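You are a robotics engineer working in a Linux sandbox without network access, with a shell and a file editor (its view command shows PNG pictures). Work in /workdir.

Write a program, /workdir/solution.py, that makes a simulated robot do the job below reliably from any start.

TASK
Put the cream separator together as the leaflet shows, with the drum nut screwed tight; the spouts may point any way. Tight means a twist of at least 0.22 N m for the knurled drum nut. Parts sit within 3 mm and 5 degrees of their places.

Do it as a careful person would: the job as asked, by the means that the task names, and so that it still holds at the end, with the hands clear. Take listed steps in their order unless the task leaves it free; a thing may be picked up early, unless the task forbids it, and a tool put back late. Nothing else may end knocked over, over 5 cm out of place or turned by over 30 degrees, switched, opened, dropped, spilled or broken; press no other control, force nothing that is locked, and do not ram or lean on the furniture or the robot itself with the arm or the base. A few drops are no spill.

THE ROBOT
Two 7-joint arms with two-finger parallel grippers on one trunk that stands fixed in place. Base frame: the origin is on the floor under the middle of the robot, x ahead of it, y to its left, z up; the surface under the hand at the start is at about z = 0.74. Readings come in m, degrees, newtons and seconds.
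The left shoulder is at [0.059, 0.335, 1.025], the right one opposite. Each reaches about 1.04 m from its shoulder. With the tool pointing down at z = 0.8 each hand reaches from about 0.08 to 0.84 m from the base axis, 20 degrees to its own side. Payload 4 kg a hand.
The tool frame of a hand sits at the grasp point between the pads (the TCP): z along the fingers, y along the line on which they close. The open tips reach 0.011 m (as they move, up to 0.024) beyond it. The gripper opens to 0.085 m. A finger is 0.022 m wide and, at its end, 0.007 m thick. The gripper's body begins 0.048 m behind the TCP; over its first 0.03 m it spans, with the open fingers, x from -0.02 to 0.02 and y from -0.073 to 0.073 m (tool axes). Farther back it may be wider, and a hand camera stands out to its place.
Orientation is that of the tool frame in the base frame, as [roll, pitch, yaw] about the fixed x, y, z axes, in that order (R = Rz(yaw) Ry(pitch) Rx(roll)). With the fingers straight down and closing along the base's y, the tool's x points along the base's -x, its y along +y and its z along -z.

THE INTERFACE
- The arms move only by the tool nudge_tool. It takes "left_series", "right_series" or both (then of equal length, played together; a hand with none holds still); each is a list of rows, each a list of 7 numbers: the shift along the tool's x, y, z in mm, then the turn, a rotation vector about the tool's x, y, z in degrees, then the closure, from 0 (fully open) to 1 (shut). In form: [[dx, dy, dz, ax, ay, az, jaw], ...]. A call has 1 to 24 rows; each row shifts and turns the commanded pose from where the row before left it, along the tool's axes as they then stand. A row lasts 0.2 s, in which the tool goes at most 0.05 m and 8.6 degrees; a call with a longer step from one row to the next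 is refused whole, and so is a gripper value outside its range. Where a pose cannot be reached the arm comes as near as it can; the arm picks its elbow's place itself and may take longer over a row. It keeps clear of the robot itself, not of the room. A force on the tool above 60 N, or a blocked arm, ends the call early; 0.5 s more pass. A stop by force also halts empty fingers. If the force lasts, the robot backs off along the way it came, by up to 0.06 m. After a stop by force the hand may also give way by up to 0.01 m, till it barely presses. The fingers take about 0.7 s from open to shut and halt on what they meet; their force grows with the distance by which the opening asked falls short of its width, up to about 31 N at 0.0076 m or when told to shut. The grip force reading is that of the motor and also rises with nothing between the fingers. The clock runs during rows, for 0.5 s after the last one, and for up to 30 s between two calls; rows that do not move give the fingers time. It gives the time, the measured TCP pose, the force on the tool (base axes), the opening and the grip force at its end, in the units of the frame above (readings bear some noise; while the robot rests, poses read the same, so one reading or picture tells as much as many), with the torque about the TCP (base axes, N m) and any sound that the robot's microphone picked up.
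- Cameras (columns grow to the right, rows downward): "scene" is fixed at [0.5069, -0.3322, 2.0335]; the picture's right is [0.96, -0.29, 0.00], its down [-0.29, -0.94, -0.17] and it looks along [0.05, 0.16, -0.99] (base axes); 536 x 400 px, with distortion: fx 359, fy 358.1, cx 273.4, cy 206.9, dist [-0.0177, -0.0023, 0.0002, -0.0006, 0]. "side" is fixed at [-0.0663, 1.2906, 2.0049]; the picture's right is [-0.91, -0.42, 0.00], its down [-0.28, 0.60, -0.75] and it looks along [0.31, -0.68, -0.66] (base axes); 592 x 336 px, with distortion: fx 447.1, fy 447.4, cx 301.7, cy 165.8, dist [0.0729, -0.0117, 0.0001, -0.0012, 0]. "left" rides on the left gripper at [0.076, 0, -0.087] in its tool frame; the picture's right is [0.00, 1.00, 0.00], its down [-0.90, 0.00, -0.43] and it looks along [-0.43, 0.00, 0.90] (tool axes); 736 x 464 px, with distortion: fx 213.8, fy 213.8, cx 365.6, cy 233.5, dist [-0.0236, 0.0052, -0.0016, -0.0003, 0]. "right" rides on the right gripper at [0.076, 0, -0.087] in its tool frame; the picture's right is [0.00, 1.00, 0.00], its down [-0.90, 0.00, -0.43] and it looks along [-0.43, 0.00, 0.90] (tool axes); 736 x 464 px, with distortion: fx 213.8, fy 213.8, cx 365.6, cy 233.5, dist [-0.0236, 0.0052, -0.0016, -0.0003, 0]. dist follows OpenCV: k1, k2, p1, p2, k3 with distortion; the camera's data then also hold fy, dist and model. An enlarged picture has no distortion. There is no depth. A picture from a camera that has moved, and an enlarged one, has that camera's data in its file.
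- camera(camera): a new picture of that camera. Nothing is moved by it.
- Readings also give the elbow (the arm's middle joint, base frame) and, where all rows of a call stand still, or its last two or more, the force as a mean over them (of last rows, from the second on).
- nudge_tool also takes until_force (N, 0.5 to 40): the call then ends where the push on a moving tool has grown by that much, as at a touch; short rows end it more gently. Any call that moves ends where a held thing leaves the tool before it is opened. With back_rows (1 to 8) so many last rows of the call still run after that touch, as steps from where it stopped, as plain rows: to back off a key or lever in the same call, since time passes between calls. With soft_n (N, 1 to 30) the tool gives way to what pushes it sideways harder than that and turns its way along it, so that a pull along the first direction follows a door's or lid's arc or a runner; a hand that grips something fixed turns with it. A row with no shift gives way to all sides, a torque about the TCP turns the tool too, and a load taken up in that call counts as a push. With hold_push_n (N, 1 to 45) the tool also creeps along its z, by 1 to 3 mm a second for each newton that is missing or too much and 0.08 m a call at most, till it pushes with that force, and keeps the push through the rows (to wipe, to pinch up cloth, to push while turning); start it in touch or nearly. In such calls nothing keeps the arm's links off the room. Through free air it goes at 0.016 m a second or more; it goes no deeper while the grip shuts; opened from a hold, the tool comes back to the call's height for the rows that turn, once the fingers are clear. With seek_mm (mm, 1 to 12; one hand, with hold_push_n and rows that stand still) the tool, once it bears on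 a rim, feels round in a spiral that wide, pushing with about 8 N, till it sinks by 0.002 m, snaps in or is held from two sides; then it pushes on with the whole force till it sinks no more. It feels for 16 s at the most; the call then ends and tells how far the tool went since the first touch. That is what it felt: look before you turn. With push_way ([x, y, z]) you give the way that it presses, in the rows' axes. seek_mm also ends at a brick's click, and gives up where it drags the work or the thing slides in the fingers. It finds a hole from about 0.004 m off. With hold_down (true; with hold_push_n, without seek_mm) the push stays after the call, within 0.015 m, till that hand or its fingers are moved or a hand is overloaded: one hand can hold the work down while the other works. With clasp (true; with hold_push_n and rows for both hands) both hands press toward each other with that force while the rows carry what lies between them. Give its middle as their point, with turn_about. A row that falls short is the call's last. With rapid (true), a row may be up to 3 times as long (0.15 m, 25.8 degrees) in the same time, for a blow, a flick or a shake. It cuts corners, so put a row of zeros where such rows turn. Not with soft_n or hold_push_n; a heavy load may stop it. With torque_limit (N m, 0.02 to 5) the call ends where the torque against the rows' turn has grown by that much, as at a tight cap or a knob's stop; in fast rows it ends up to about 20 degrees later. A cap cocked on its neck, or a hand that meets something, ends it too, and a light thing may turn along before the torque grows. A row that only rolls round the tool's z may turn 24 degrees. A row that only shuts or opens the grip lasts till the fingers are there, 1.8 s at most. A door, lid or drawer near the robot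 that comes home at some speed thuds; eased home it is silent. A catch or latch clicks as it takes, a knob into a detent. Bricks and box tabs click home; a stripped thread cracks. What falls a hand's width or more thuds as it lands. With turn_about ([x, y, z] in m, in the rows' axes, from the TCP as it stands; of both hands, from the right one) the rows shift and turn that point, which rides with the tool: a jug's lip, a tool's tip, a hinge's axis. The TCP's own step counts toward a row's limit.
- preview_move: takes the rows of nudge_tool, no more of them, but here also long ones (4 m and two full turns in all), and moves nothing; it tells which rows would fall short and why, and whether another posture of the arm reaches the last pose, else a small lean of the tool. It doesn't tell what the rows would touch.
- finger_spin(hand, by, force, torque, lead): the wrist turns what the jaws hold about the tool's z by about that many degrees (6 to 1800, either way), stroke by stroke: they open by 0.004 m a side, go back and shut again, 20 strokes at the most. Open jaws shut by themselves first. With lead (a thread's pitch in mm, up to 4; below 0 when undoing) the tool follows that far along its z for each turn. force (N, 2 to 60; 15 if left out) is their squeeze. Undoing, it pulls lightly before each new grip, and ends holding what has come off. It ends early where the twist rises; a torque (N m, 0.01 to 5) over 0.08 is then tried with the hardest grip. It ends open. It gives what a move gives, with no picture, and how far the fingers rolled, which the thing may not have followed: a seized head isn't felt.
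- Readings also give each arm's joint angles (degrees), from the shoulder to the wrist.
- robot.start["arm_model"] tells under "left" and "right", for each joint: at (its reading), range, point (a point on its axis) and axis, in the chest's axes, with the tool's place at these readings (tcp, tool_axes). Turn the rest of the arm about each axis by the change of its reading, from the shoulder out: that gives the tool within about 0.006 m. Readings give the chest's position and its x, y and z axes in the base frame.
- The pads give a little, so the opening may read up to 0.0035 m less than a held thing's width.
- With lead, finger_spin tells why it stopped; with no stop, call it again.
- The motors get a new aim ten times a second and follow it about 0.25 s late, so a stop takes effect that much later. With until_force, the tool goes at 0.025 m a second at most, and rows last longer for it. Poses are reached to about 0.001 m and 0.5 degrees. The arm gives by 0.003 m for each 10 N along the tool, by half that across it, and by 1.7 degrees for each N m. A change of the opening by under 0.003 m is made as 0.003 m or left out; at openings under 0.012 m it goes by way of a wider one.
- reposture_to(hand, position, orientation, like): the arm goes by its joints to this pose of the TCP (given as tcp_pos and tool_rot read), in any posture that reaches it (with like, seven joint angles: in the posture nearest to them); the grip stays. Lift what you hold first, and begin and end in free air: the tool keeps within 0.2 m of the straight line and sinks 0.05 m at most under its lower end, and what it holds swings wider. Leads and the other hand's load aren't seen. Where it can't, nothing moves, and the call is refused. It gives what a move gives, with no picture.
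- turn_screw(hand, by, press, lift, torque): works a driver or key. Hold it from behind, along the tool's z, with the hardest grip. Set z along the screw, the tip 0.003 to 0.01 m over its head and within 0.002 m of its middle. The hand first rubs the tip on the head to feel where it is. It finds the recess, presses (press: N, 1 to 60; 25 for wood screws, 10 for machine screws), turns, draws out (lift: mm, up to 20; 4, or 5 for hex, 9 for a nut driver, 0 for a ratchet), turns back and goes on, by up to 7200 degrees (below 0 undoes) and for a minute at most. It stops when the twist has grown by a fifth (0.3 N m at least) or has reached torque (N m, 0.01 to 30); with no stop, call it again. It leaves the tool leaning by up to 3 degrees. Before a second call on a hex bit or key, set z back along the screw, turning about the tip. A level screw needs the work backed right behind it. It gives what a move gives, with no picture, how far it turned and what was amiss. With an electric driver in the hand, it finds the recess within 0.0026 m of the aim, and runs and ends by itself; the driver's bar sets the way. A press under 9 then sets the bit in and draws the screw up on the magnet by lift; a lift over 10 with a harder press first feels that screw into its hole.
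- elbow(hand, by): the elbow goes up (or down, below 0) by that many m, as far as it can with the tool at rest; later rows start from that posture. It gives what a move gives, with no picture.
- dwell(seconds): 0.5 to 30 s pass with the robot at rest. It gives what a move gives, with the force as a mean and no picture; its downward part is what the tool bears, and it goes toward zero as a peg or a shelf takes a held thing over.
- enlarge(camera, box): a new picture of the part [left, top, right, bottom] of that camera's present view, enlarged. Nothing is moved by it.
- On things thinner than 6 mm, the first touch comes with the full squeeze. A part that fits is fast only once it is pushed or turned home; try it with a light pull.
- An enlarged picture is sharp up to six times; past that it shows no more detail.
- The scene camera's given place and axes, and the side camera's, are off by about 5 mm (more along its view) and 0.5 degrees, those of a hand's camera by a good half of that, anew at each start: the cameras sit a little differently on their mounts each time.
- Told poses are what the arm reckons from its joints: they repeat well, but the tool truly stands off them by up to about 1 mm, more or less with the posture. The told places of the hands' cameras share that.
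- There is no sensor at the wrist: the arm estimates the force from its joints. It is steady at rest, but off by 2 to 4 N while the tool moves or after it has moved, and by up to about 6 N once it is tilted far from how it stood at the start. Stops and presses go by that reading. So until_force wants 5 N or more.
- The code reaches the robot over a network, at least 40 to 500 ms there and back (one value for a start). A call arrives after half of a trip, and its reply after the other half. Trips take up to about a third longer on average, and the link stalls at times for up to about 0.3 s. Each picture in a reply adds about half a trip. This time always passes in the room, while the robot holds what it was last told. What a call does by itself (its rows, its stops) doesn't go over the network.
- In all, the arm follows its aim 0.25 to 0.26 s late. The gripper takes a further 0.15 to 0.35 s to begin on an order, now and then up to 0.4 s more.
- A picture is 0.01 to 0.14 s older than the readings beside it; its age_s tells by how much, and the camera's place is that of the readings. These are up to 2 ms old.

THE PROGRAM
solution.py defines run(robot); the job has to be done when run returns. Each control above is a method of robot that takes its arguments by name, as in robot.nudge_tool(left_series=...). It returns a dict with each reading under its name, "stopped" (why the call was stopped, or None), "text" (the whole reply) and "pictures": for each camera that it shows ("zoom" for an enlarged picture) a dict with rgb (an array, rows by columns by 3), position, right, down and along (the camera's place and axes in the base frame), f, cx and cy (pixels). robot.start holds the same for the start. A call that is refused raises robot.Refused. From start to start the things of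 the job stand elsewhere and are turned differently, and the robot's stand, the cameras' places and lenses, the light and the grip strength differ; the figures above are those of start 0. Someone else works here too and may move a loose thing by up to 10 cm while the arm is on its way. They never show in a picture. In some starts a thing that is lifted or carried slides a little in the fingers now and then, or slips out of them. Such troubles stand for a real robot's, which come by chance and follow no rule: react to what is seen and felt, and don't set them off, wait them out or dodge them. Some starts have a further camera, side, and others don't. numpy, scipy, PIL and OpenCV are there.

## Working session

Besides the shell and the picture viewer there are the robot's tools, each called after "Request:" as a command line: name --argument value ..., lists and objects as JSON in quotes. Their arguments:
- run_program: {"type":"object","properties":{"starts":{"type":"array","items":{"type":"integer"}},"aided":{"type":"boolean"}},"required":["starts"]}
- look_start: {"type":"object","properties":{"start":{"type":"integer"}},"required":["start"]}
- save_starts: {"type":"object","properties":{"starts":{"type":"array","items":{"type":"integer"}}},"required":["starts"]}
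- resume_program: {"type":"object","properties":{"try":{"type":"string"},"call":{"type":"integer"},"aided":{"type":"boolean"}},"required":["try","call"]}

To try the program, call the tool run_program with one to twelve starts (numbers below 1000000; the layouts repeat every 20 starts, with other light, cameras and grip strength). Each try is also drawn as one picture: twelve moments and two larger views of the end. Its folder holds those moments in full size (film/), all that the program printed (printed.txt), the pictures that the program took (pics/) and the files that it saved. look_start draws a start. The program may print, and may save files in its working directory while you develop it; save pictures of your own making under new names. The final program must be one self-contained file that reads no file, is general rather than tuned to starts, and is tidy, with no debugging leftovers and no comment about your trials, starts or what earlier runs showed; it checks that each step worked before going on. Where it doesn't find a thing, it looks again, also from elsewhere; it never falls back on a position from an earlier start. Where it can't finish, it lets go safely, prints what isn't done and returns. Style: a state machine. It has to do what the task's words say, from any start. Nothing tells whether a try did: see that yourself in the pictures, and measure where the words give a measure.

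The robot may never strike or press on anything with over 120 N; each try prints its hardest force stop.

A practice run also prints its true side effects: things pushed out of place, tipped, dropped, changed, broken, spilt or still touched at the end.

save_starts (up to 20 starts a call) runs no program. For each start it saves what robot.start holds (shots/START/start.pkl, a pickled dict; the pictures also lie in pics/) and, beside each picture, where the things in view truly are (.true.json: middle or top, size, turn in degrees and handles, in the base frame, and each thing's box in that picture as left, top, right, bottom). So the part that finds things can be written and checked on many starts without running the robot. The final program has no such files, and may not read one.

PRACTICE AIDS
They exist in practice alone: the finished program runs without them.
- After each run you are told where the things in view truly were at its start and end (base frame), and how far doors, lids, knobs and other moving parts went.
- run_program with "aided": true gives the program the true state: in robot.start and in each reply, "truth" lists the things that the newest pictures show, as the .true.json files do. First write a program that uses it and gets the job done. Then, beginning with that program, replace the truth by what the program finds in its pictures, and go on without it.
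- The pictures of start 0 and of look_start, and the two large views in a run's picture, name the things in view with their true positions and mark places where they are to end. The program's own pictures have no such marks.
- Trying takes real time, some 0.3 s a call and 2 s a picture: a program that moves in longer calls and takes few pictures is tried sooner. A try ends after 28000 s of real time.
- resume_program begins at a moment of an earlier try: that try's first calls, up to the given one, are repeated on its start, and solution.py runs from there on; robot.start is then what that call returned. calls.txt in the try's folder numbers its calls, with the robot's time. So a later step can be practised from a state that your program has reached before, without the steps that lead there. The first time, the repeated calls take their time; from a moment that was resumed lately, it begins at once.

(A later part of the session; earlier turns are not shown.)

```bash
cd /workdir && sed -n 450,872p src/50_job.py
```

```text
            # Over their seats these parts hide the separator, so that is measured from beside them.
            aside = np.array([*self.seat()[:2], place[2]])
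            if arm.ease(aside + 0.03 * UP, axes) > 0:
                self.travel(arm, aside, axes, step=0.03)
                self.measure(arm, 1.5)
                self.see_stack(arm, arm.look(self.rim_points()), 0.8)
                place, axes = self.seated_pose(arm, self.move.put)
        self.travel(arm, place, axes, step=0.03)
        return State.FIT

    def set_down(self):
        """Measures how a part hangs in the fingers, and decides how it is stood upright."""
        arm = self.move.arm
        self.rise(arm, 0.02, step=0.01)
        self.check_load(arm, arm.look(surroundings([arm.held], 0.01)), 1.5)
        move = self.best_ending(arm, self.move.grip, arm.load, (arm.place, arm.axes), self.stands(self.part))
        if not move:
            self.put_away(arm)
            raise Trouble(f"the {self.part.shape.name} cannot be stood upright from this grip")
        self.move = move
        return State.HAND_OVER if move.onward else State.LAY

    def hand_over(self):
        """Holds the part out, and lets the other hand take it."""
        giver, onward = self.move.arm, self.move.onward
        taker, name = onward.arm, self.part.shape.name
        self.travel(giver, *holding(self.move.spot, giver.load), step=0.03)
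        part, taker.opening = giver.held, onward.grip.opening
        fingers = Thing(Shape("fingers", boxes=np.vstack(hand_boxes(giver.width)[:2]) / MM),
                        giver.place, giver.axes)
        place, axes = holding(part, onward.load)
        self.follow_route(taker, place - RETREAT * axes[:, 2], axes)
        try:
            for back, doubt in ((0.03, 4), (0.0, 2), (0.0, 1)):
                seen = Sighting(taker.look(surroundings([part], 0.012)), [part], [fingers],
                                doubt * spread(1, 1, 1, 1, 1), part.middle, part.axes)
                if seen.support < 0.5 or not self.move.grip.fits(giver.width):
                    raise Trouble(f"the {name} is not seen in the {giver.side} hand")
                part = seen.thing
                place, axes = holding(part, onward.load)
                if taker.move((place - back * axes[:, 2], axes), step=0.01, until_force=8.0):
                    raise Trouble(f"the {taker.side} hand met something on its way to the {name}")
            taker.grip(onward.grip.closed)
            if not onward.grip.fits(taker.width):
                raise Trouble(f"the {taker.side} hand's grip on the {name} reads {taker.width:.4f} m")
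            giver.load, taker.load = None, part.seen_from(taker.place, taker.axes)
            giver.opening, self.move = self.move.grip.opening, onward
        finally:
            free = giver if taker.load else taker
            free.grip(giver.opening if taker.load else onward.grip.opening)
            free.move((free.place - RETREAT * free.axes[:, 2], free.axes), step=0.01)
        return State.SET_DOWN

    def lay(self):
        """Lays the part down on its spot."""
        arm, grip, spot = self.move.arm, self.move.grip, self.move.spot
        peg, (place, axes) = self.peg_at(spot), holding(spot, arm.load)
        self.travel(arm, place + 0.07 * bool(peg) * UP, axes, step=0.03)
        view = arm.look(surroundings([arm.held, spot]))
        self.check_load(arm, view, 1)
        if peg:
            seen = sight_resting(view, peg, [arm.held], 1.5)
            if seen.support > 0.55:
                spot.place[:2] = seen.thing.place[:2]
        place, axes = holding(spot, arm.load)
        self.feel_down(arm, place + (self.least_rise(arm, place, axes) - 1.5 * MM) * UP, axes)
        arm.let_go(grip.opening)
        self.loose.append(spot)
        self.setbacks, self.tried = self.setbacks + 1, []
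        self.rise(arm, 0.035)
        return State.CHOOSE

    def put_away(self, arm):
        """Lowers a load as it hangs onto the nearest bare part of the table, and lets it go."""
        held, terrain = arm.held, self.terrain()
        shifts = [(place - held.middle) * [1, 1, 0] - (held.lowest - TABLE) * UP
                  for place in free_places(held.shape, terrain)]
        shifts = [shift for shift in shifts if arm.ease(arm.place + shift, arm.axes) > 0]
        place = arm.place + min(shifts, key=np.linalg.norm, default=(TABLE - held.lowest) * UP)
        with suppress(Trouble):
            self.travel(arm, place, arm.axes, step=0.03)
        self.feel_down(arm, np.array([*arm.place[:2], place[2] - MM]), arm.axes)
        self.lost_at = arm.held.middle
        arm.let_go(self.move.grip.opening)
        self.rise(arm, 0.035)

    def least_rise(self, arm, place, axes):
        """How far over a pose the load has to be let go, for the hand to stay clear."""
        grip = self.move.grip
        _, rises = burden(arm, self.terrain(), place[None], axes[None], (grip.width + 4 * MM, grip.loose), 0)
        return min(rises[0], grip.drop)

    def see_load(self, arm, view, doubt):
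        """Measures the load in the fingers; tells whether it is there."""
        pads = arm.place + (tip_reach(arm.width) - 0.008) * arm.axes[:, 2]
        tries = []
        for wider in (1, 2, 4):
            slack = wider * doubt * spread(2, 1 / wider, 2, 2, 3, 2)
            tries.append(Sighting(view, [arm.held], self.stack, slack, pads, arm.axes))
            if tries[-1].support > 0.75:
                break
        seen = max(tries, key=merit)
        if seen.support < 0.48 or not self.move.grip.fits(arm.width):
            return False
        arm.load = seen.thing.seen_from(arm.place, arm.axes)
        return True

    def check_load(self, arm, view, doubt):
        if not self.see_load(arm, view, doubt):
            raise Trouble(f"the {arm.load.shape.name} is not seen in the fingers")

    def rim_points(self):
        """Points round the top of the separator, for a picture that takes it in."""
        rim = self.rim()
        if rim.shape is BOWL:
            return rim.to_base(ring(0.03, 0.02, 12)[0])
        return rim.to_base(ring(rim.shape.circles[0, 0] + 0.005, rim.shape.height, 24)[0])

    def see_stack(self, arm, view, doubt):
        """Measures the separator, if enough of it shows beside the load."""
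        stack = Sighting(view, self.stack, [arm.held], doubt * spread(2.5, 2.5, 0.5))
        if stack.shown > 50 and stack.support < 0.5:
            self.lost_at, self.stack_lost = self.rim().middle, True
            raise Trouble("the separator is not where it was")
        self.correct_stack(stack)

    def measure(self, arm, doubt):
        """Measures the load in the fingers and the separator under it, in one picture."""
        view = arm.look(np.vstack([surroundings([arm.held], 0.005), self.rim_points()]))
        self.check_load(arm, view, doubt)
        if arm.load.shape is not BOWL:
            self.see_stack(arm, view, doubt)

    def gap(self, arm):
        """How far the load is over its seat."""
        return arm.held.place[2] - self.seat()[2]

    def fit(self):
        """Lines the part up, lowers it onto its seat by touch, and lets it go."""
        arm, grip, shape = self.move.arm, self.move.grip, self.part.shape
        self.measure(arm, 1.5)
        place, axes = self.seated_pose(arm, arm.axes)
        entry = place + (grip.entry + 0.004) * UP
        entry[2] = min(entry[2], arm.place[2] - 0.003)
        if self.feel_down(arm, entry, axes, slow=0.0):
            raise Trouble(f"the {shape.name} met something over its seat")
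        self.measure(arm, 0.7)
        place, axes = self.seated_pose(arm, arm.axes)
        rise = self.least_rise(arm, place, axes)
        self.lower(arm, place + (rise if grip.drop else -0.005) * UP, axes, rise)
        if shape is NUT:
            return State.SCREW
        if self.gap(arm) > rise + grip.doubt:
            self.work_in(arm, rise)
        self.part = Thing(shape, self.seat(), arm.held.axes)
        arm.let_go(grip.loose)
        return State.CHECK

    def lower(self, arm, place, axes, rise):
        """Lowers the load; friction on its way down the spindle is pushed through."""
        for force in (8.0, 11.0, 14.0):
            self.feel_down(arm, place, axes, force, 0.0 if self.move.grip.drop else 0.016)
            if not rise + 0.014 < self.gap(arm) < self.move.grip.entry - 0.006:
                return

    def work_in(self, arm, rise):
        """Turns a part that rests too high to and fro under a light push, till it sinks."""
        grip = self.move.grip
        self.measure(arm, 0.7)
        if self.gap(arm) < rise + grip.doubt:
            return
        if self.gap(arm) > rise + 0.011:
            raise Trouble(f"the {self.part.shape.name} does not go onto its seat")
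        start, steps = arm.place[2], max(grip.sweep // 7, 1)
        push = min(self.gap(arm) - rise, 0.005)
        arm.move((arm.place - 0.005 * UP, arm.axes), step=0.002)
        for angle in [7.5] * steps + [-7.5] * 2 * steps + [7.5] * steps:
            if start - arm.place[2] > 0.75 * push:
                break
            rotation, centre = turn(angle * UP), self.seat()
            end = centre + rotation @ (arm.place - centre), rotation @ arm.axes
            arm.play(arm.rows(line((arm.place, arm.axes), end, angle=2.6)))
        arm.move((arm.place + 0.004 * UP, arm.axes), step=0.002)
        self.feel_down(arm, arm.place - (self.gap(arm) + 0.008) * UP, arm.axes, 10.0, 0.02)
        self.measure(arm, 0.7)
        if self.gap(arm) > rise + grip.doubt + 0.5 * MM:
            raise Trouble(f"the {self.part.shape.name} sticks {self.gap(arm) / MM:.0f} mm over its seat")

    def screw(self):
        """Runs the nut down stroke by stroke, and tightens it."""
        arm, grip = self.move.arm, self.move.grip
        load, nut, self.lost_at = arm.load, arm.held, self.seat()
        upright, nut.axes = self.seated_pose(arm, arm.axes)[1], np.eye(3)
        arm.load, seat = None, self.seat()[2]

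        def poses(angles, heights):
            axes = turn(angles[:, None] * UP) @ upright
            feet = self.seat() + np.maximum(heights - seat, 0)[..., None] * UP
            return feet - axes @ load.place, axes

        def turn_to(end, pitch=0.0, push=0.0, **options):
            start = wrap(tool_heading(arm.axes) - tool_heading(upright))
            angles = np.linspace(start, end, int(abs(end - start) / 7.8) + 2)[1:]
            heights = nut.place[2] - push + pitch * (angles - start) / 360
            stopped = arm.play(arm.rows(zip(*poses(angles, heights))), **options)
            nut.place[2] += pitch * (wrap(tool_heading(arm.axes) - tool_heading(upright)) - start) / 360
            nut.place[2] = max(nut.place[2], seat)
            return stopped

        angles = np.arange(-90.0, 91.0, 5.0)
        barred = angles[np.isinf(burden(arm, self.terrain(), *poses(angles, np.array(seat)),
                                        (grip.loose,) * 2, 0.02, 0.002)[0])]
        last = min(barred[barred < 0].max(initial=-95) + 10, -30)
        first = last + max((barred[barred > 0].min(initial=95) - 10 - last) // 30 * 30, 60)
        stopped, idle = turn_to(last, PITCH, MM, torque_limit=0.3), [0.0]
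        for _ in range(int(3600 / (first - last))):
            arm.grip(grip.loose)
            seen = Sighting(arm.look(surroundings([nut], 0.012)), [nut], self.stack, spread(1, 1, 1.5))
            if seen.support < 0.5 or apart(seen.thing, self.stack[ORDER.index(DRUM_BASE)]) > 0.003:
                raise Trouble("the drum nut is not on the spindle")
            stalled = seen.thing.place[2] - nut.place[2] > 0.25 * MM or nut.place[2] <= seat
            nut.place = seen.thing.place
            turn_to(first)
            idle.append(arm.read("torque")[2])
            arm.grip(grip.closed)
            if not grip.fits(arm.width):
                raise Trouble(f"the grip on the drum nut reads {arm.width:.4f} m")
            if (stopped or stalled) and nut.place[2] < seat + 1.2 * MM:
                self.twist = self.tighten(arm, np.mean(idle))
                if self.twist > TIGHT:
                    self.part = Thing(NUT, self.seat())
                    arm.grip(grip.loose)
                    return State.CHECK
            stopped = turn_to(last, PITCH, MM * (nut.place[2] > seat + 0.01), torque_limit=0.3)
        self.loose.append(nut)
        raise Trouble("the drum nut does not come tight")

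    def tighten(self, arm, idle):
        """Turns the nut on in small steps till it is tight; gives the twist that it has surely taken."""
        centre, twists, widths = self.seat(), [], []
        turns = turn(np.arange(-2.0, -44.0, -2.0)[:, None] * UP)
        for row in arm.rows(zip(centre + turns @ (arm.place - centre), turns @ arm.axes)):
            arm.play([row])
            twists.insert(0, arm.read("torque")[2] - idle)
            widths.append(arm.width)
            counts = np.arange(1, len(twists) + 1)
            twist = (np.cumsum(twists) / counts - 2.5 * TWIST_NOISE / np.sqrt(counts))[1:].max(initial=0.0)
            if twist > TIGHT:
                return twist
        # Pads that were prised apart by the knurl have given all the twist that they can.
        prised = (widths - np.minimum.accumulate(widths)).max() > MM
        return np.convolve(twists, np.ones(3) / 3, "valid").max() - TWIST_NOISE / 2 if prised else 0.0

    def check(self):
        """Lifts the hand clear and looks whether the part sits as it should."""
        self.rise(self.move.arm, 0.035)
        return self.confirm(self.move.arm.look(surroundings([self.part], 0.04)))

    def seated(self):
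        """The part as it should sit, with the heading that it has."""
        return Thing(self.part.shape, self.seat(), turn(heading_of(self.part.axes[:, 0]) * UP))

    def confirm(self, view):
        """Counts the part in with the separator, if a view shows it on its seat."""
        below = Sighting(view, self.stack, [self.seated()], spread(1.5, 1.5, 0.5))
        if below.support > 0.5:
            self.correct_stack(below)
        part = self.seated()
        seen = Sighting(view, [part], self.stack, spread(1.5, 1.5, 3, 2, 2), part.middle)
        error = seen.thing.middle - part.middle
        # No part sinks under its seat, but a cone that seems to is the one before it.
        if seen.support < 0.5 or error[2] < (-2.5 if part.shape in CONES else -5.0) * MM:
            self.lost_at = part.middle
            raise Trouble(f"the {part.shape.name} is not seen on its seat")
        slack = part.shape is NUT and self.twist <= TIGHT
        if np.linalg.norm([*error[:2], max(error[2], 0)]) > 2.8 * MM or seen.thing.tilt > 4 or slack:
            self.loose.append(seen.thing)
            raise Trouble(f"the {part.shape.name} does not sit as it should")
        part.place[:2] = seen.thing.to_base(part.shape.height * UP)[:2]
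        self.stack.append(part)
        if len(self.stack) > self.highest:
            self.highest, self.setbacks = len(self.stack), 0
        self.tried, self.dismissed = [], []
        return State.CHOOSE

    def look_at(self, target, side, distance, points=None):
        """A view of a place, by the free hand that gets it best from about that side."""
        options, terrain = [], self.terrain()
        for arm, lean in product([arm for arm in self.arms if not arm.load], (0, 15, 30, 45)):
            axes = attitude(HEADINGS, lean)
            places = target - np.clip(1.2 - target[2], 0.18, distance) * axes[..., 2] - axes @ CAMERA_PLACE
            cost = burden(arm, terrain, places, axes, (arm.opening,) * 2, 0.02, 0.12)[0] / 4
            cost += lean / 30 + abs(wrap(HEADINGS - side)) / 90 + self.parked(arm) / 2
            cost += 6 * np.maximum(-arm.outward * places[:, 1] - 0.12, 0)
            options.append((cost.min(), arm, (places[cost.argmin()], axes[cost.argmin()])))
        for cost, arm, pose in sorted(options, key=lambda option: option[0]):
            if np.isfinite(cost) and route(arm, terrain, (arm.place, arm.axes), pose, None):
                self.travel(arm, *pose)
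                return arm.look(points)
        return None

    def review(self, view):
        """Brings what is known up to date with a wide view."""
        eye = view.camera()[0]
        for thing in list(self.loose):
            seen = Sighting(view, [thing], self.near(thing), spread(3, 3, 1))
            if seen.shown > 0.55 * len(thing.shape.edges(thing.to_own(eye))[0]) and seen.support < 0.45:
                self.forget(thing)
        for stand in [thing for thing in self.fixed if thing.shape is STAND]:
            for seen in sight_round_things(Plan(view), STAND, [0.0]):
                stand.place[:2] = seen.thing.place[:2]
        if self.stack_lost and eye[2] > self.stack_top() + 0.06:
            rim = self.rim()
            for place in Plan(view, rim.place[2]).round_things(rim.shape, 0.0, 3):
                moved = [Thing(t.shape, t.place + place - rim.place, t.axes) for t in self.stack]
                seen = Sighting(view, [moved.pop(self.stack.index(rim))], moved, spread(3, 3, 1))
                if self.stack_lost and seen.support > 0.68 and seen.count > 60:
                    self.shift_stack(seen.thing.place - rim.place)
                    self.stack_lost = False
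        for shape in self.missing():
            if shape is TAP:
                board = Terrain([thing for thing in self.fixed if thing.shape is PEG], self.walls)
                for group in sort_out(sight_taps(view, self.stack))[:1]:
                    self.loose.append(raised_onto(group[0].thing, board))
            else:
                for group in sort_out(sight_anyhow(view, shape, self.things(), self.terrain()), 1)[:2]:
                    if shape in self.missing() and group[0].support > 0.57:
                        self.examine(view, group[0].thing)

    def examine(self, first, guess):
        """Looks closely, from another side, at what a first view seemed to show, and notes it."""
        side = tool_heading(first.told_axes.T @ CAMERA_AXES)
        view = self.look_at(guess.middle, side - np.copysign(70, wrap(side)), 0.19 + guess.shape.radius,
                            surroundings([guess], 0.045))
        best = (0.0, None)
        for seen in sight_anyhow(view, guess.shape, self.things(), self.terrain())[:8] if view else ():
            thing = seen.thing
            again = Sighting(first, [thing], self.near(thing), spread(1.5, 1.5, 1.5))
            if seen.support + again.support > 1.25 and again.weakest > 0.4 and all(
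                    np.linalg.norm(thing.place - other.place) > 0.01 for other in self.dismissed):
                best = max(best, (merit(seen) + merit(again), thing), key=lambda pair: pair[0])
        if best[1]:
            thing = right_way_round(view, best[1], self.near(best[1]))
            if thing.shape in NOZZLES:
                thing = max((with_nozzle_found(v, thing) for v in (first, view)), key=lambda pair: pair[1])[0]
            (self.stack if thing.shape is MOTOR else self.loose).append(thing)

    def search(self):
        """Looks for what is missing: round the place where it was lost, then all over the table."""
        far = 0.31 + max((shape.radius for shape in self.missing()), default=MOTOR.radius)
        lookouts = [(np.array([x, y, TABLE]), far)
                    for x in (0.3, 0.52, 0.74) for y in np.arange(-0.58, 0.4, 0.22)]
        lookouts += [(motor.to_base(MOTOR.height * UP), far - 0.12) for motor in self.stack[:1] * 3]
        lookouts.sort(key=lambda lookout: np.linalg.norm((lookout[0] - self.lost_at)[:2]))
        for number, (target, distance) in enumerate([(self.lost_at, far)] * 2 + lookouts):
            view = self.look_at(target, (0, 70, -70)[(number + self.setbacks // 2) % 3], distance)
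            if view:
                self.review(view)
            if not (self.missing() or self.stack_lost):
                break
        else:
            self.setbacks, self.dismissed = self.setbacks + 2, []
        if self.stack_lost or not self.stack:
            raise Trouble("the separator is not to be found")
        if any(arm.load for arm in self.arms):
            return State.LIFT
        shape = ORDER[len(self.stack)]
        if shape in [thing.shape for thing in self.loose]:
            return State.CHOOSE
        if self.part and self.part.shape is shape:
            # A part that is nowhere else may be on its seat after all.
            part, side = self.seated(), (0, 70, -70)[self.setbacks // 2 % 3]
            view = self.look_at(part.middle, side, 0.16 + shape.radius, surroundings([part], 0.04))
            if view:
                return self.confirm(view)
        raise Trouble(f"the {shape.name} is not to be found")

    def recover(self):
        """Gets the hand clear after a trouble, and decides where the job is taken up again."""
        if self.move:
            arm, shape = self.move.arm, self.part.shape
            if arm.load and not self.see_load(arm, arm.look(surroundings([arm.held], 0.02)), 1.5):
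                if self.move.grip.fits(arm.width):
                    # It is felt but not seen, and has to be found anew on the table.
                    self.put_away(arm)
                    return State.SEARCH
                held, arm.load = arm.held, None
                self.lost_at = np.array([*held.place[:2], TABLE])
                if apart(held, self.stack[0]) < 0.03 and shape is ORDER[len(self.stack)]:
                    # It may well have fallen onto its seat.
                    self.part = Thing(shape, self.seat(), held.axes if shape in NOZZLES else None)
                    arm.grip(self.move.grip.loose)
                    return State.CHECK
            if not arm.load:
                arm.grip(max(arm.opening, self.move.grip.loose))
            elif self.setbacks % 4 == 3 and shape is not TAP:
                # This grip keeps failing, so the part is set down and taken anew.
                self.move.put = None
            with suppress(Trouble):
                self.rise(arm, 0.03, step=0.01)
        if self.stack_lost or self.missing() and not any(arm.load for arm in self.arms):
            return State.SEARCH
        return State.LIFT if any(arm.load for arm in self.arms) else State.CHOOSE

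    def finish(self):
        """Lets go of what is still held, takes the hands away, and tells how the job stands."""
        for arm in self.arms:
            with suppress(Trouble, self.robot.Refused):
                if arm.load:
                    self.put_away(arm)
        for arm in self.arms:
            with suppress(Trouble, self.robot.Refused):
                self.park(arm)
        if len(self.stack) < len(STEPS):
            names = dict.fromkeys(shape.name for shape in ORDER[len(self.stack):])
            print(f"Not put together: {', '.join(names)}. Last trouble: {self.trouble}.")
        else:
            print(f"The separator is put together; the drum nut took at least {self.twist:.2f} N m.")
        return State.END


def run(robot):
    Job(robot).run()
```

```bash
cd /workdir && cmp solution.py backup/final_n.py && echo same; cat src/40_plan.py
```

```text
same
# ---------------------------------------------------------------- planning

class Terrain:
    """The heights of what stands on the table, the walls behind and beside it, and the other hand."""
    CELL = 2 * MM
    CORNER = np.array([-0.1, -1.1])

    def __init__(self, things, walls, hand=None):
        self.heights, self.grown = np.full((750, 1000), TABLE, np.float32), {}
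        for thing in things:
            cloud = thing.to_base(thing.shape.cloud)
            np.maximum.at(self.heights, self.cells(cloud), np.float32(cloud[:, 2]))
        self.walls, self.hand = walls, None if hand is None else KDTree(hand)

    def cells(self, points):
        cells = np.int32((points[..., :2] - self.CORNER) / self.CELL)
        return np.clip(cells[..., 0], 0, 749), np.clip(cells[..., 1], 0, 999)

    def lack(self, points, beside, below):
        """By how much each set of points must rise to keep these margins, given in mm."""
        if beside not in self.grown:
            size = 2 * round(beside * MM / self.CELL) + 1
            form = cv2.MORPH_ELLIPSE if size < 20 else cv2.MORPH_RECT
            self.grown[beside] = cv2.dilate(self.heights, cv2.getStructuringElement(form, (size, size)))
        return (self.grown[beside][self.cells(points)] + below * MM - points[..., 2]).max(axis=-1)

    def buries(self, thing):
        """The share of a thing that is inside or under others."""
        return (self.lack(thing.to_base(thing.shape.probe)[:, None], 0, -3) > 0).mean()

    def barred(self, points):
        """Which sets of points reach into a wall or close to the other hand."""
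        barred = ((points[..., 0] > self.walls[0]) | (points[..., 1] < self.walls[1])).any(axis=-1)
        if self.hand is not None:
            gaps = self.hand.query(points[..., ::5, :], distance_upper_bound=0.025)[0]
            barred |= np.isfinite(gaps).any(axis=-1)
        return barred


def posed(points, places, axes):
    return places[..., None, :] + points @ np.swapaxes(axes, -1, -2)


def burden(arm, terrain, places, axes, openings, headroom, drop=0.0):
    """How awkward tool poses are (infinitely so if impossible), and by how much they must rise.

    The pads are at the first opening and the rest at the second. The arm has to reach
    `headroom` higher as well, and a pose may rise by `drop` to come clear.
    """
    ease = np.minimum(arm.ease(places, axes), arm.ease(places + headroom * UP, axes))
    cost, rise, near = np.full(len(places), np.inf), np.zeros(len(places)), ease > 0
    if near.any():
        pads = posed(hand_points(openings[0])[0], places[near], axes[near])
        body = posed(hand_points(openings[1])[1], places[near], axes[near])
        forearm = terrain.lack(arm.forearm(places[near], axes[near]), 45, 60)
        lack = np.max([terrain.lack(pads, 2, 1), terrain.lack(body, 4, 3), forearm], axis=0).clip(0)
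        tight = 0.4 * (terrain.lack(pads, 8, 1) > lack + MM) + 0.8 * (terrain.lack(body, 14, 9) > lack)
        roll = arm.posture(places[near], axes[near])[3]
        value = tight + 40 * lack + 3 * (1 - np.minimum(ease[near], 1)) ** 2 + (roll / 130) ** 2
        cost[near] = np.where((lack > drop + 0.3 * MM) | terrain.barred(body), np.inf, value)
        rise[near] = lack
    return cost, rise


class Grip:
    """How a shape is taken. All arguments are in mm.

    The pads close to `width` on the point at `height`, which is on the axis or else on the wall
    at radius `rim`. They reach up to `depth` past that point but stay above `floor`, and open
    by `gap` to come and go. The part may be let go up to `drop` over its seat. From `entry`
    over its seat on, it has to be lined up exactly. A soft part is pressed in by `squeeze` only.
    On the seat the hand must be free to turn by `sweep` degrees to both sides.
    """
    SLANT = 0.0  # The angle of the jaws' line to the part's foot.

    def __init__(self, width, height, depth, gap, floor=None, entry=0, rim=0, drop=0, squeeze=99, sweep=0):
        self.width, self.height, self.depth, self.entry, self.rim, self.drop = (
            np.array([width, height, depth, entry, rim, drop]) * MM)
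        self.floor = None if floor is None else floor * MM
        self.opening = min((width + gap) * MM, FULL_OPENING)
        self.closed, self.sweep = max(width - squeeze, 0) * MM, sweep
        self.loose = min(self.opening, self.width + 10 * MM)
        self.doubt = 1.5 * MM + 0.014 * max(self.rim, self.width)  # How well the held part's height is known.

    def fits(self, reading):
        """Whether an opening reads as it does on the part; the pads give a little."""
        return max(self.width - 4.5 * MM, MM) < reading < self.width + 2.5 * MM

    def loads(self, shape):
        """The ways to hold a shape: its pose in the tool frame, and the tool's lean from its axis.

        A grip without a floor may be made from any side on which the open hand is clear.
        """
        leans = range(-165, 181, 15) if self.floor is None else (0, 10, 20, 30, 40, 50, 58, -10, -20)
        for lean, side in product(leans, (-1, 1) if self.rim else (0,)):
            axes, angle, depth = attitude(0, lean), np.radians(abs(lean)), self.depth
            if self.floor is not None:
                depth = min(depth, (self.height - self.floor - 0.011 * np.sin(angle)) / np.cos(angle))
            place = self.height * UP + axes @ [0, side * self.rim, depth - tip_reach(self.width)]
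            load = Thing(shape, np.zeros(3)).seen_from(place, axes)
            if depth >= 2.5 * MM and (self.floor is not None or not hand_touches(
                    load.to_base(shape.cloud), self.opening, 0.4 * MM)):
                yield load, lean

    def way(self, axes):
        """The direction from which the open hand comes, and in which it leaves."""
        return UP

    def settled(self, load):
        """How a load lies once the pads have closed on it."""
        return load


class SlantGrip(Grip):
    """One finger goes aslant into the hole of a disc, and the other comes onto its sloping wall."""
    SLANT, WALL = 25.0, 40.0

    def __init__(self):
        super().__init__(9, height=14.65, depth=10, gap=8, rim=12, drop=30)

    def loads(self, shape):
        for side in (-1, 1):
            axes = attitude(0, 0) @ turn([-side * self.SLANT, 0, 0])
            place = self.height * UP + axes @ [0, side * self.rim, self.depth - tip_reach(self.opening)]
            yield Thing(shape, np.zeros(3)).seen_from(place, axes), 0

    def way(self, axes):
        return -axes[:, 2]

    def settled(self, load):
        """The wall tips till it lies flat on the pad."""
        pivot = np.array([0.0, 0.0, tip_reach(self.width) - self.depth / 2])
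        rotation = turn([np.sign(load.axes[1, 2]) * (self.WALL - self.SLANT), 0, 0])
        return load.carried(pivot - rotation @ pivot, rotation)


class FaceGrip(Grip):
    """The pads close on the two flat faces of a part that lies on its side."""

    def loads(self, shape):
        for side in (-1, 1):
            axes = turn([90 * side, 0, 0])
            place = self.height * UP + (self.depth - tip_reach(self.width)) * axes[:, 2]
            yield Thing(shape, np.zeros(3)).seen_from(place, axes), 0


GRIPS = {
    DRUM_BASE: Grip(16, height=62, depth=16, gap=24, floor=40, entry=9, sweep=45),
    DISTRIBUTOR: Grip(23, height=38, depth=15, gap=20, floor=20, entry=83),
    DISC: Grip(57, height=0.5, depth=6, gap=16, floor=-11, entry=42, drop=30),
    PARTING_CONE: Grip(33.5, height=23, depth=7, gap=18, floor=14, entry=26, squeeze=5),
    HOOD: Grip(75, height=33, depth=8, gap=10, floor=18, entry=18),
    NUT: Grip(33.5, height=12, depth=10, gap=18, floor=3, entry=14, sweep=45),
    SKIM_SPOUT: Grip(4.5, height=29, depth=8, gap=8.5, floor=19, entry=7, rim=62.5),
    CREAM_SPOUT: Grip(4.5, height=28, depth=12, gap=9.5, floor=13, entry=7, rim=62),
    CHAMBER: Grip(4.5, height=61, depth=14, gap=14, floor=42, entry=7, rim=62),
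    FLOAT: Grip(52, height=14, depth=8, gap=16, floor=4, entry=6, drop=4),
    BOWL: Grip(4.5, height=89, depth=16, gap=20, floor=66, entry=7, rim=99),
    TAP: Grip(42, height=112.4, depth=0, gap=18, entry=18),
}
STEM_GRIPS = [Grip(8.4, height, depth=0, gap=14) for height in (36, 46, 56, 68, 80, 88)]
# Further grips, for parts that have fallen.
RESCUE_GRIPS = {
    DRUM_BASE: [Grip(16, height=33, depth=10, gap=12), Grip(16, height=55, depth=8, gap=12),
                Grip(16, height=76, depth=8, gap=24)],
    DISTRIBUTOR: [Grip(23, height=28, depth=8, gap=12), Grip(23, height=50, depth=7, gap=20)],
    DISC: [Grip(57, height=0.5, depth=6, gap=16), SlantGrip()],
    PARTING_CONE: [Grip(57, height=0.5, depth=6, gap=16, squeeze=5),
                   Grip(33.5, height=23, depth=6, gap=18, squeeze=5)],
    HOOD: [Grip(75, height=14, depth=8, gap=10)],
    NUT: [Grip(33.5, height=8, depth=4, gap=18), Grip(33.5, height=8, depth=4, gap=9),
          FaceGrip(16, height=8, depth=5, gap=12)],
    SKIM_SPOUT: [Grip(4.5, height=1.5, depth=3, gap=10, rim=56.5),
                 Grip(4.5, height=29, depth=6, gap=8, rim=62.5)],
    CREAM_SPOUT: [Grip(4.5, height=1.5, depth=3, gap=10, rim=56.5)],
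    CHAMBER: [Grip(9.5, height=12, depth=6, gap=14, rim=59.3)],
    FLOAT: [Grip(52, height=10, depth=5, gap=16), FaceGrip(20, height=10, depth=0, gap=12)],
    BOWL: [],
}
FINGERTIPS = Grip(0, height=0, depth=0, gap=0)
HEADINGS = np.arange(-180.0, 180.0, 5.0)
MIDDLE = np.array([0.5, -0.1, TABLE])
RETREAT = 0.09  # How far a hand keeps back before and after a handover.
HANDOVER = 6.0  # About what a handover costs.


class Move:
    """A way to handle a part; `load` is the part's pose in the tool frame.

    It ends on the part's seat with the tool's axes as `put`, or with the part at `spot`. That is
    in the air if the other hand takes the part over there for the move `onward`. With neither
    of the two, the end is chosen once the part is in the hand.
    """

    def __init__(self, cost, arm, grip, load, put=None, spot=None, onward=None):
        self.cost, self.arm, self.grip, self.load = cost, arm, grip, load
        self.put, self.spot, self.onward = put, spot, onward


def cheapest(moves):
    """The possible ones of some moves, the least awkward first."""
    return sorted((move for move in moves if np.isfinite(move.cost)), key=lambda move: move.cost)


def holding(thing, load):
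    """The tool's pose at which a load is where a thing is."""
    axes = thing.axes @ load.axes.T
    return thing.place - axes @ load.place, axes


def seat_burden(arm, load, axes, goal, terrain, top):
    grip = GRIPS[load.shape]
    return burden(arm, terrain, goal - axes @ load.place, axes, (grip.width + 4 * MM, grip.loose),
                  top + 0.015 - goal[2], grip.drop)[0]


def take_burden(arm, part, grip, load, terrain, short=0.0):
    """The tool's places and axes all round a part for a way of holding it, and their burdens.

    In a tight place the fingers may stay `short` of their usual depth.
    """
    axes = part.axes @ turn(HEADINGS[:, None] * UP) @ load.axes.T
    places, cost = part.place - axes @ load.place, np.full(len(axes), np.inf)
    slope = np.maximum(abs(axes[:, 2, 1]) - np.sin(np.radians(grip.SLANT)), 0)
    usable = (slope < 0.22) & (axes[:, 2, 2] < -0.4)
    cost[usable], rise = burden(arm, terrain, places[usable], axes[usable], (grip.opening,) * 2, 0.08, short)
    places[usable, 2] += np.minimum(rise, short)
    cost[usable] += np.minimum(rise, short) / MM
    return places, axes, cost + 4 * slope


def hindrance(part, goal, loose):
    """For each heading of a seated part, how much a nozzle on it is in the way of the loose things."""
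    points = [thing.to_base(thing.shape.probe)[:, :2] for thing in loose if thing is not part]
    if part.shape not in NOZZLES or not points:
        return np.zeros(len(HEADINGS))
    ends = goal + (part.shape.boxes[0, 1, 0] - 0.015) * level(HEADINGS)
    return np.interp(KDTree(np.vstack(points)).query(ends[:, :2])[0], [0.03, 0.06, 0.1], [3.0, 0.5, 0.0])


def seating_moves(arm, part, goal, terrains, top, loose=()):
    """For each way of holding a part, the best move that brings it straight to its seat."""
    grip, nozzle = GRIPS[part.shape], hindrance(part, goal, loose)
    for load, lean in grip.loads(part.shape):
        places, axes, take = take_burden(arm, part, grip, load, terrains[0])
        if np.isinf(take).all():
            continue
        ends, span = attitude(HEADINGS, lean), grip.sweep // 5
        put = seat_burden(arm, load, ends, goal, terrains[1], top)
        put = np.max([np.roll(put, k) for k in range(-span, span + 1)], axis=0)
        turns = wrap(HEADINGS - tool_heading(axes)[:, None])
        total = take[:, None] + put + abs(turns) / 400
        total += np.interp(heading_of(part.axes[:, 0]) + turns, HEADINGS, nozzle, period=360)
        first, second = np.unravel_index(total.argmin(), total.shape)
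        yield Move(total[first, second] + abs(lean) / 50 + 0.3 * (lean < 0), arm, grip,
                   part.seen_from(places[first], axes[first]), ends[second])


def all_loads(shape):
    return [(grip, load) for grip in (GRIPS[shape], *RESCUE_GRIPS[shape]) for load, _ in grip.loads(shape)]


def pick_ups(arm, part, terrain):
    """For each way of holding a part, however it lies, the best move that comes down to pick it up."""
    for grip, load in all_loads(part.shape):
        places, axes, costs = take_burden(arm, part, grip, load, terrain, 1.6 * MM * (part.shape is NUT))
        place, axes, cost = places[costs.argmin()], axes[costs.argmin()], costs.min()
        load = part.seen_from(place, axes)
        passing = load.to_base(part.shape.probe) - np.arange(0.004, 0.06, 0.008)[:, None, None] * axes[2]
        if np.isfinite(cost) and (grip.SLANT or not hand_touches(passing, grip.opening, 0.4 * MM)):
            yield Move(cost + 3 * (1 + axes[2, 2]) + bool(grip.SLANT), arm, grip, load)


def drags(arm, part, terrain):
    """Moves in which the fingertips bear on a part and draw it over the table into the open."""
    points = part.to_base(part.shape.probe) + (TABLE - part.lowest) * UP
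    axes = np.concatenate([attitude(HEADINGS[::2], lean) for lean in (0, 20, 40, -10, -20)])
    ways = np.linspace(0, 0.05, 4)[:, None] * level(HEADINGS[::3])[:, None]
    lack = terrain.lack(points + ways[:, :, None], 0, 0)
    cramped = sum(terrain.lack(points + ways[:, -1:], beside, 0) > 2 * MM for beside in (8, 14, 30, 45))
    cramped = cramped + 4 * (lack.max(axis=1) > np.maximum(lack[:, 0], 2 * MM))
    cramped = cramped + 3 * np.linalg.norm(part.middle + ways[:, -1] - MIDDLE, axis=1)
    for best, share in product(np.argsort(cramped)[:3], (0.5, 0.2, 1.08) if part.shape is TAP else (0.5,)):
        tips = part.to_base(share * part.shape.height * UP)
        tips[2] = points[np.linalg.norm((points - tips)[:, :2], axis=1) < 0.016, 2].max(initial=TABLE)
        places = tips - tip_reach(0.0) * axes[..., 2]
        costs = [burden(arm, terrain, places + shift, axes, (0.0, 0.0), 0.06)[0] for shift in ways[best]]
        cost = np.max(costs, axis=0) + 2 * (1 + axes[:, 2, 2]) + cramped[best]
        yield Move(cost.min(), arm, FINGERTIPS, part.seen_from(places[cost.argmin()], axes[cost.argmin()]),
                   spot=Thing(part.shape, part.place + ways[best, -1], part.axes))


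def free_places(shape, terrain):
    """Places on the table with room for an upright shape."""
    middles = np.mgrid[0.38:0.72:0.03, -0.5:0.38:0.03].reshape(2, -1).T
    places = np.c_[middles, np.full(len(middles), TABLE)]
    points = shape.probe[np.hypot(*shape.probe[:, :2].T) < shape.radius + MM]
    return places[terrain.lack(places[:, None] + points, 25, 0) < 2 * MM]


class Stands:
    """Upright poses in which a part can be left, each with the cost of going on from there."""

    def __init__(self, spots, terrain):
        poses = [(cost, Thing(spot.shape, spot.place, turn(heading * UP)))
                 for cost, spot in spots for heading in HEADINGS[::3]]
        poses = [(cost, thing) for cost, thing in poses if thing.shape not in NOZZLES
                 or terrain.lack(thing.to_base(thing.shape.probe), 12, 0) < 2 * MM]
        self.costs, self.things, self.terrain = [c for c, _ in poses], [t for _, t in poses], terrain

    def move(self, arm, grip, load):
        """The best move that leaves a load standing; if need be, it is let go just over the table."""
        if not self.things:
            return Move(np.inf, arm, grip, load)
        axes = np.array([thing.axes for thing in self.things]) @ load.axes.T
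        places = np.array([thing.place for thing in self.things]) - axes @ load.place
        cost, rise = burden(arm, self.terrain, places, axes, (grip.width + 4 * MM, grip.opening), 0.06,
                            grip.drop + 3 * MM)
        cost += self.costs + 2 * (1 + axes[:, 2, 2]) + 1000 * np.maximum(rise - grip.drop, 0)
        return Move(cost.min(), arm, grip, load, spot=self.things[cost.argmin()])


def passes_by(grip, load, other_grip, other_load):
    """Whether an open hand comes to its load along its fingers, clear of that and of the other hand."""
    place, axes = holding(load, other_load)
    other = place + np.vstack(hand_points(other_grip.width)) @ axes.T
    backs = np.array([0, 0.01, 0.02, 0.035, 0.05, 0.07])[:, None, None] * UP
    return not (hand_touches(other + backs, grip.opening, 3 * MM)
                or hand_touches(load.to_base(load.shape.probe) + backs, grip.opening, 0.4 * MM))


def handovers(giver, taker, grip, load, stands):
    """Moves that pass a load in the air to the other hand, which can then leave it standing."""
    random, terrain = np.random.default_rng(0), stands.terrain
    axes = Rotation.from_quat(random.normal(size=(6000, 4))).as_matrix()
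    places = random.uniform([0.38, -0.2, 0.88], [0.66, 0.2, 1.15], (6000, 3))

    def ease(arm, places, axes):
        return np.min([arm.ease(places, axes), arm.ease(places - RETREAT * axes[..., 2], axes),
                       0.6 - 3 * arm.outward * axes[:, 1, 2], np.ones(len(axes))], axis=0)

    def clear(points, places, axes):
        return terrain.lack(posed(points[::7], places, axes), 20, 40) < 0

    easy = ease(giver, places, axes) > 0.5
    easy[easy] = clear(giver.body(load), places[easy], axes[easy])
    places, axes = places[easy], axes[easy]
    cost = 3 * (1 - ease(giver, places, axes)) + 3 * (places[:, 2] - TABLE)
    for other_grip, other_load in all_loads(load.shape):
        onward = stands.move(taker, other_grip, other_load)
        if np.isinf(onward.cost) or other_grip.SLANT:
            continue
        for azimuth in range(0, 360, 15):
            turned = Thing(load.shape, other_load.place, other_load.axes @ turn(azimuth * UP))
            shift, rotation = holding(load, turned)
            if rotation[2, 2] > 0.3 or not (passes_by(other_grip, turned, grip, load)
                                            and passes_by(grip, load, other_grip, turned)):
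                continue
            ends, end_axes = places + axes @ shift, axes @ rotation
            room = ease(taker, ends, end_axes)
            usable = room > 0.3
            usable[usable] = clear(taker.body(None), ends[usable], end_axes[usable])
            total = np.where(usable, cost + 3 * (1 - room), np.inf) + onward.cost + rotation[2, 2]
            for best in np.argsort(total)[:2]:
                yield Move(total[best], giver, grip, load, spot=load.carried(places[best], axes[best]),
                           onward=Move(onward.cost, taker, other_grip, turned))


def tap_load(grip, heading, lean):
    """The lying tap in a tool that has it between the pads; heading 0 is toward the tip."""
    tap, axes, slant = lying_tap((0, 0), 0), attitude(heading, lean), np.sin(np.radians(lean))
    tips = tap.to_base(grip.height * UP) + 0.0105 * slant * level(heading)
    tips[2] = TABLE + 2 * MM + 0.011 * abs(slant)
    return tap.seen_from(tips - tip_reach(grip.width) * axes[:, 2], axes)


def tap_moves(arms, tap, goal, terrains):
    """Moves that stand the tap in its socket, or else first lay it down where that can be done.

    The first terrain is the present one, the second the one in which the bowl is on.
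    """
    middles = np.mgrid[0.42:0.74:0.04, -0.48:0.4:0.04].reshape(2, -1).T
    spots = [lying_tap(middle, heading) for middle in middles for heading in range(-120, 121, 15)]
    lack = terrains[0].lack(np.array([spot.to_base(TAP.probe) for spot in spots]), 30, 0)
    taps = [tap] + [spot for spot, rise in zip(spots, lack) if rise < 2 * MM]
    places, turns = np.array([t.place for t in taps]), np.array([t.axes for t in taps])

    def costs(arm, terrain, grip, load, which=slice(None)):
        axes = turns[which] @ load.axes.T
        return burden(arm, terrain, places[which] - axes @ load.place, axes, (grip.opening,) * 2, 0.06)[0]

    onward, grip = np.full(len(taps), np.inf), GRIPS[TAP]
    for arm, lean in product(arms, (45, 50, 55)):
        load, axes = tap_load(grip, 0, lean), attitude(HEADINGS, lean - 93)
        put = seat_burden(arm, load, axes, goal, terrains[1], goal[2] + 0.11)
        total = costs(arm, terrains[1], grip, load) + put.min()
        onward = np.minimum(onward, total)
        yield Move(total[0], arm, grip, load, axes[put.argmin()])
    onward += np.linalg.norm(places - tap.place, axis=1)
    good = 1 + np.argsort(onward[1:])[:300]
    for arm, grip, heading, lean in product(arms, STEM_GRIPS, (0, 180), range(-24, 49, 12)):
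        load = tap_load(grip, heading, lean)
        take = costs(arm, terrains[0], grip, load, [0])[0]
        if len(good) and np.isfinite(take):
            total = take + costs(arm, terrains[0], grip, load, good) + onward[good] + abs(lean) / 50
            yield Move(total.min() + 1.5, arm, grip, load, spot=taps[good[total.argmin()]])


def arch(arm, terrain, points, start, end, bulge, margin):
    """Tool poses from over one pose to over another, as low as keeps the hand's points clear.

    The wrist's angles change evenly on the way, so that it meets none of their limits.
    `bulge` takes the wrist aside (x, y) and bends it (twist, bend) in the middle of the way.
    """
    def need(places, turns):
        return places[:, 2] + np.maximum(terrain.lack(posed(points, places, turns), margin, 14),
                                         terrain.lack(arm.forearm(places, turns), 45, 65))

    def rises(places, turns):
        needs, between = need(places, turns), (places[1:] + places[:-1]) / 2
        steps = np.max([needs[:-1], needs[1:], need(between, turns[1:]), need(between, turns[:-1])], axis=0)
        needs = np.max([np.r_[steps, 0], np.r_[0, steps], places[:, 2]], axis=0)
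        needs = np.minimum(np.maximum.accumulate(needs), np.maximum.accumulate(needs[::-1])[::-1])
        return (needs - places[:, 2])[:, None] * UP

    ends, end_axes = np.array([start[0], end[0]]), np.array([start[1], end[1]])
    wrists, *angles = arm.posture(ends, end_axes)
    length = max(np.linalg.norm(wrists[1] - wrists[0]), np.linalg.norm(ends[1] - ends[0]))
    count = int((length + 2 * np.linalg.norm(bulge[:2])) / 0.04
                + (abs(np.diff(angles)).max() + 2 * np.linalg.norm(bulge[2:])) / 12) + 2
    hump = np.sin(np.linspace(0, np.pi, count))[:, None]
    wrists = np.linspace(*wrists, count) + hump * [*bulge[:2], 0]
    out = (wrists - arm.shoulder) * [1, 1, 0]
    radii = np.linalg.norm(out, axis=1, keepdims=True)
    wrists += unit(out) * np.maximum(min(radii[0, 0], radii[-1, 0], 0.3) - radii, 0)
    for _ in range(3):
        angles = np.transpose(arm.posture(wrists[[0, -1]] + WRIST_TO_TCP * end_axes[..., 2], end_axes)[1:])
        places, turns = arm.poses(wrists, np.linspace(*angles, count) + hump * [*bulge[2:], 0])
        rise = rises(places, turns)
        wrists, places = wrists + rise, places + rise
    # A wrist that rises swings the tool, which leaves long steps; they are split and checked again.
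    poses = list(zip(places, turns))
    poses[1:] = [pose for step in zip(poses, poses[1:]) for pose in line(*step, 0.045, 16)]
    places, turns = (np.array(column) for column in zip(*poses))
    return places + rises(places, turns), turns


def route(arm, terrain, start, end, load, margin=14):
    """Waypoints of an arch that the arm can follow with a load, or None; the side margin is in mm.

    An arch is preferred that does not take the load out toward the table's front edge.
    """
    points = arm.body(load)
    ends = min(arm.ease(*start), arm.ease(*end))
    random, best, least = np.random.default_rng(0), (-np.inf, np.zeros(4), None), min(-0.05, ends - 0.1)
    for number in range(90):
        bulge = random.normal(size=4) * [0.1, 0.14, 25, 20] * min(number, 1)
        bulge = bulge if number < 45 else best[1] + bulge / 3
        places, turns = arch(arm, terrain, points, start, end, bulge, margin)
        ease = arm.ease(places, turns).min() - terrain.barred(posed(points, places[1:-1], turns[1:-1])).any()
        if load and ease > least:
            ahead = (places + turns @ load.middle)[:, 0]
            stray = max(min(ahead[0], ahead[-1], 0.4) - 0.015 - ahead.min(), 0)
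            ease = least + (ease - least) / (1 + 100 * stray)
        best = max(best, (ease, bulge, list(zip(places, turns))), key=lambda option: option[0])
        if ease > min(0.3, ends - 0.1):
            break
    return best[2] if best[0] > least else None
```

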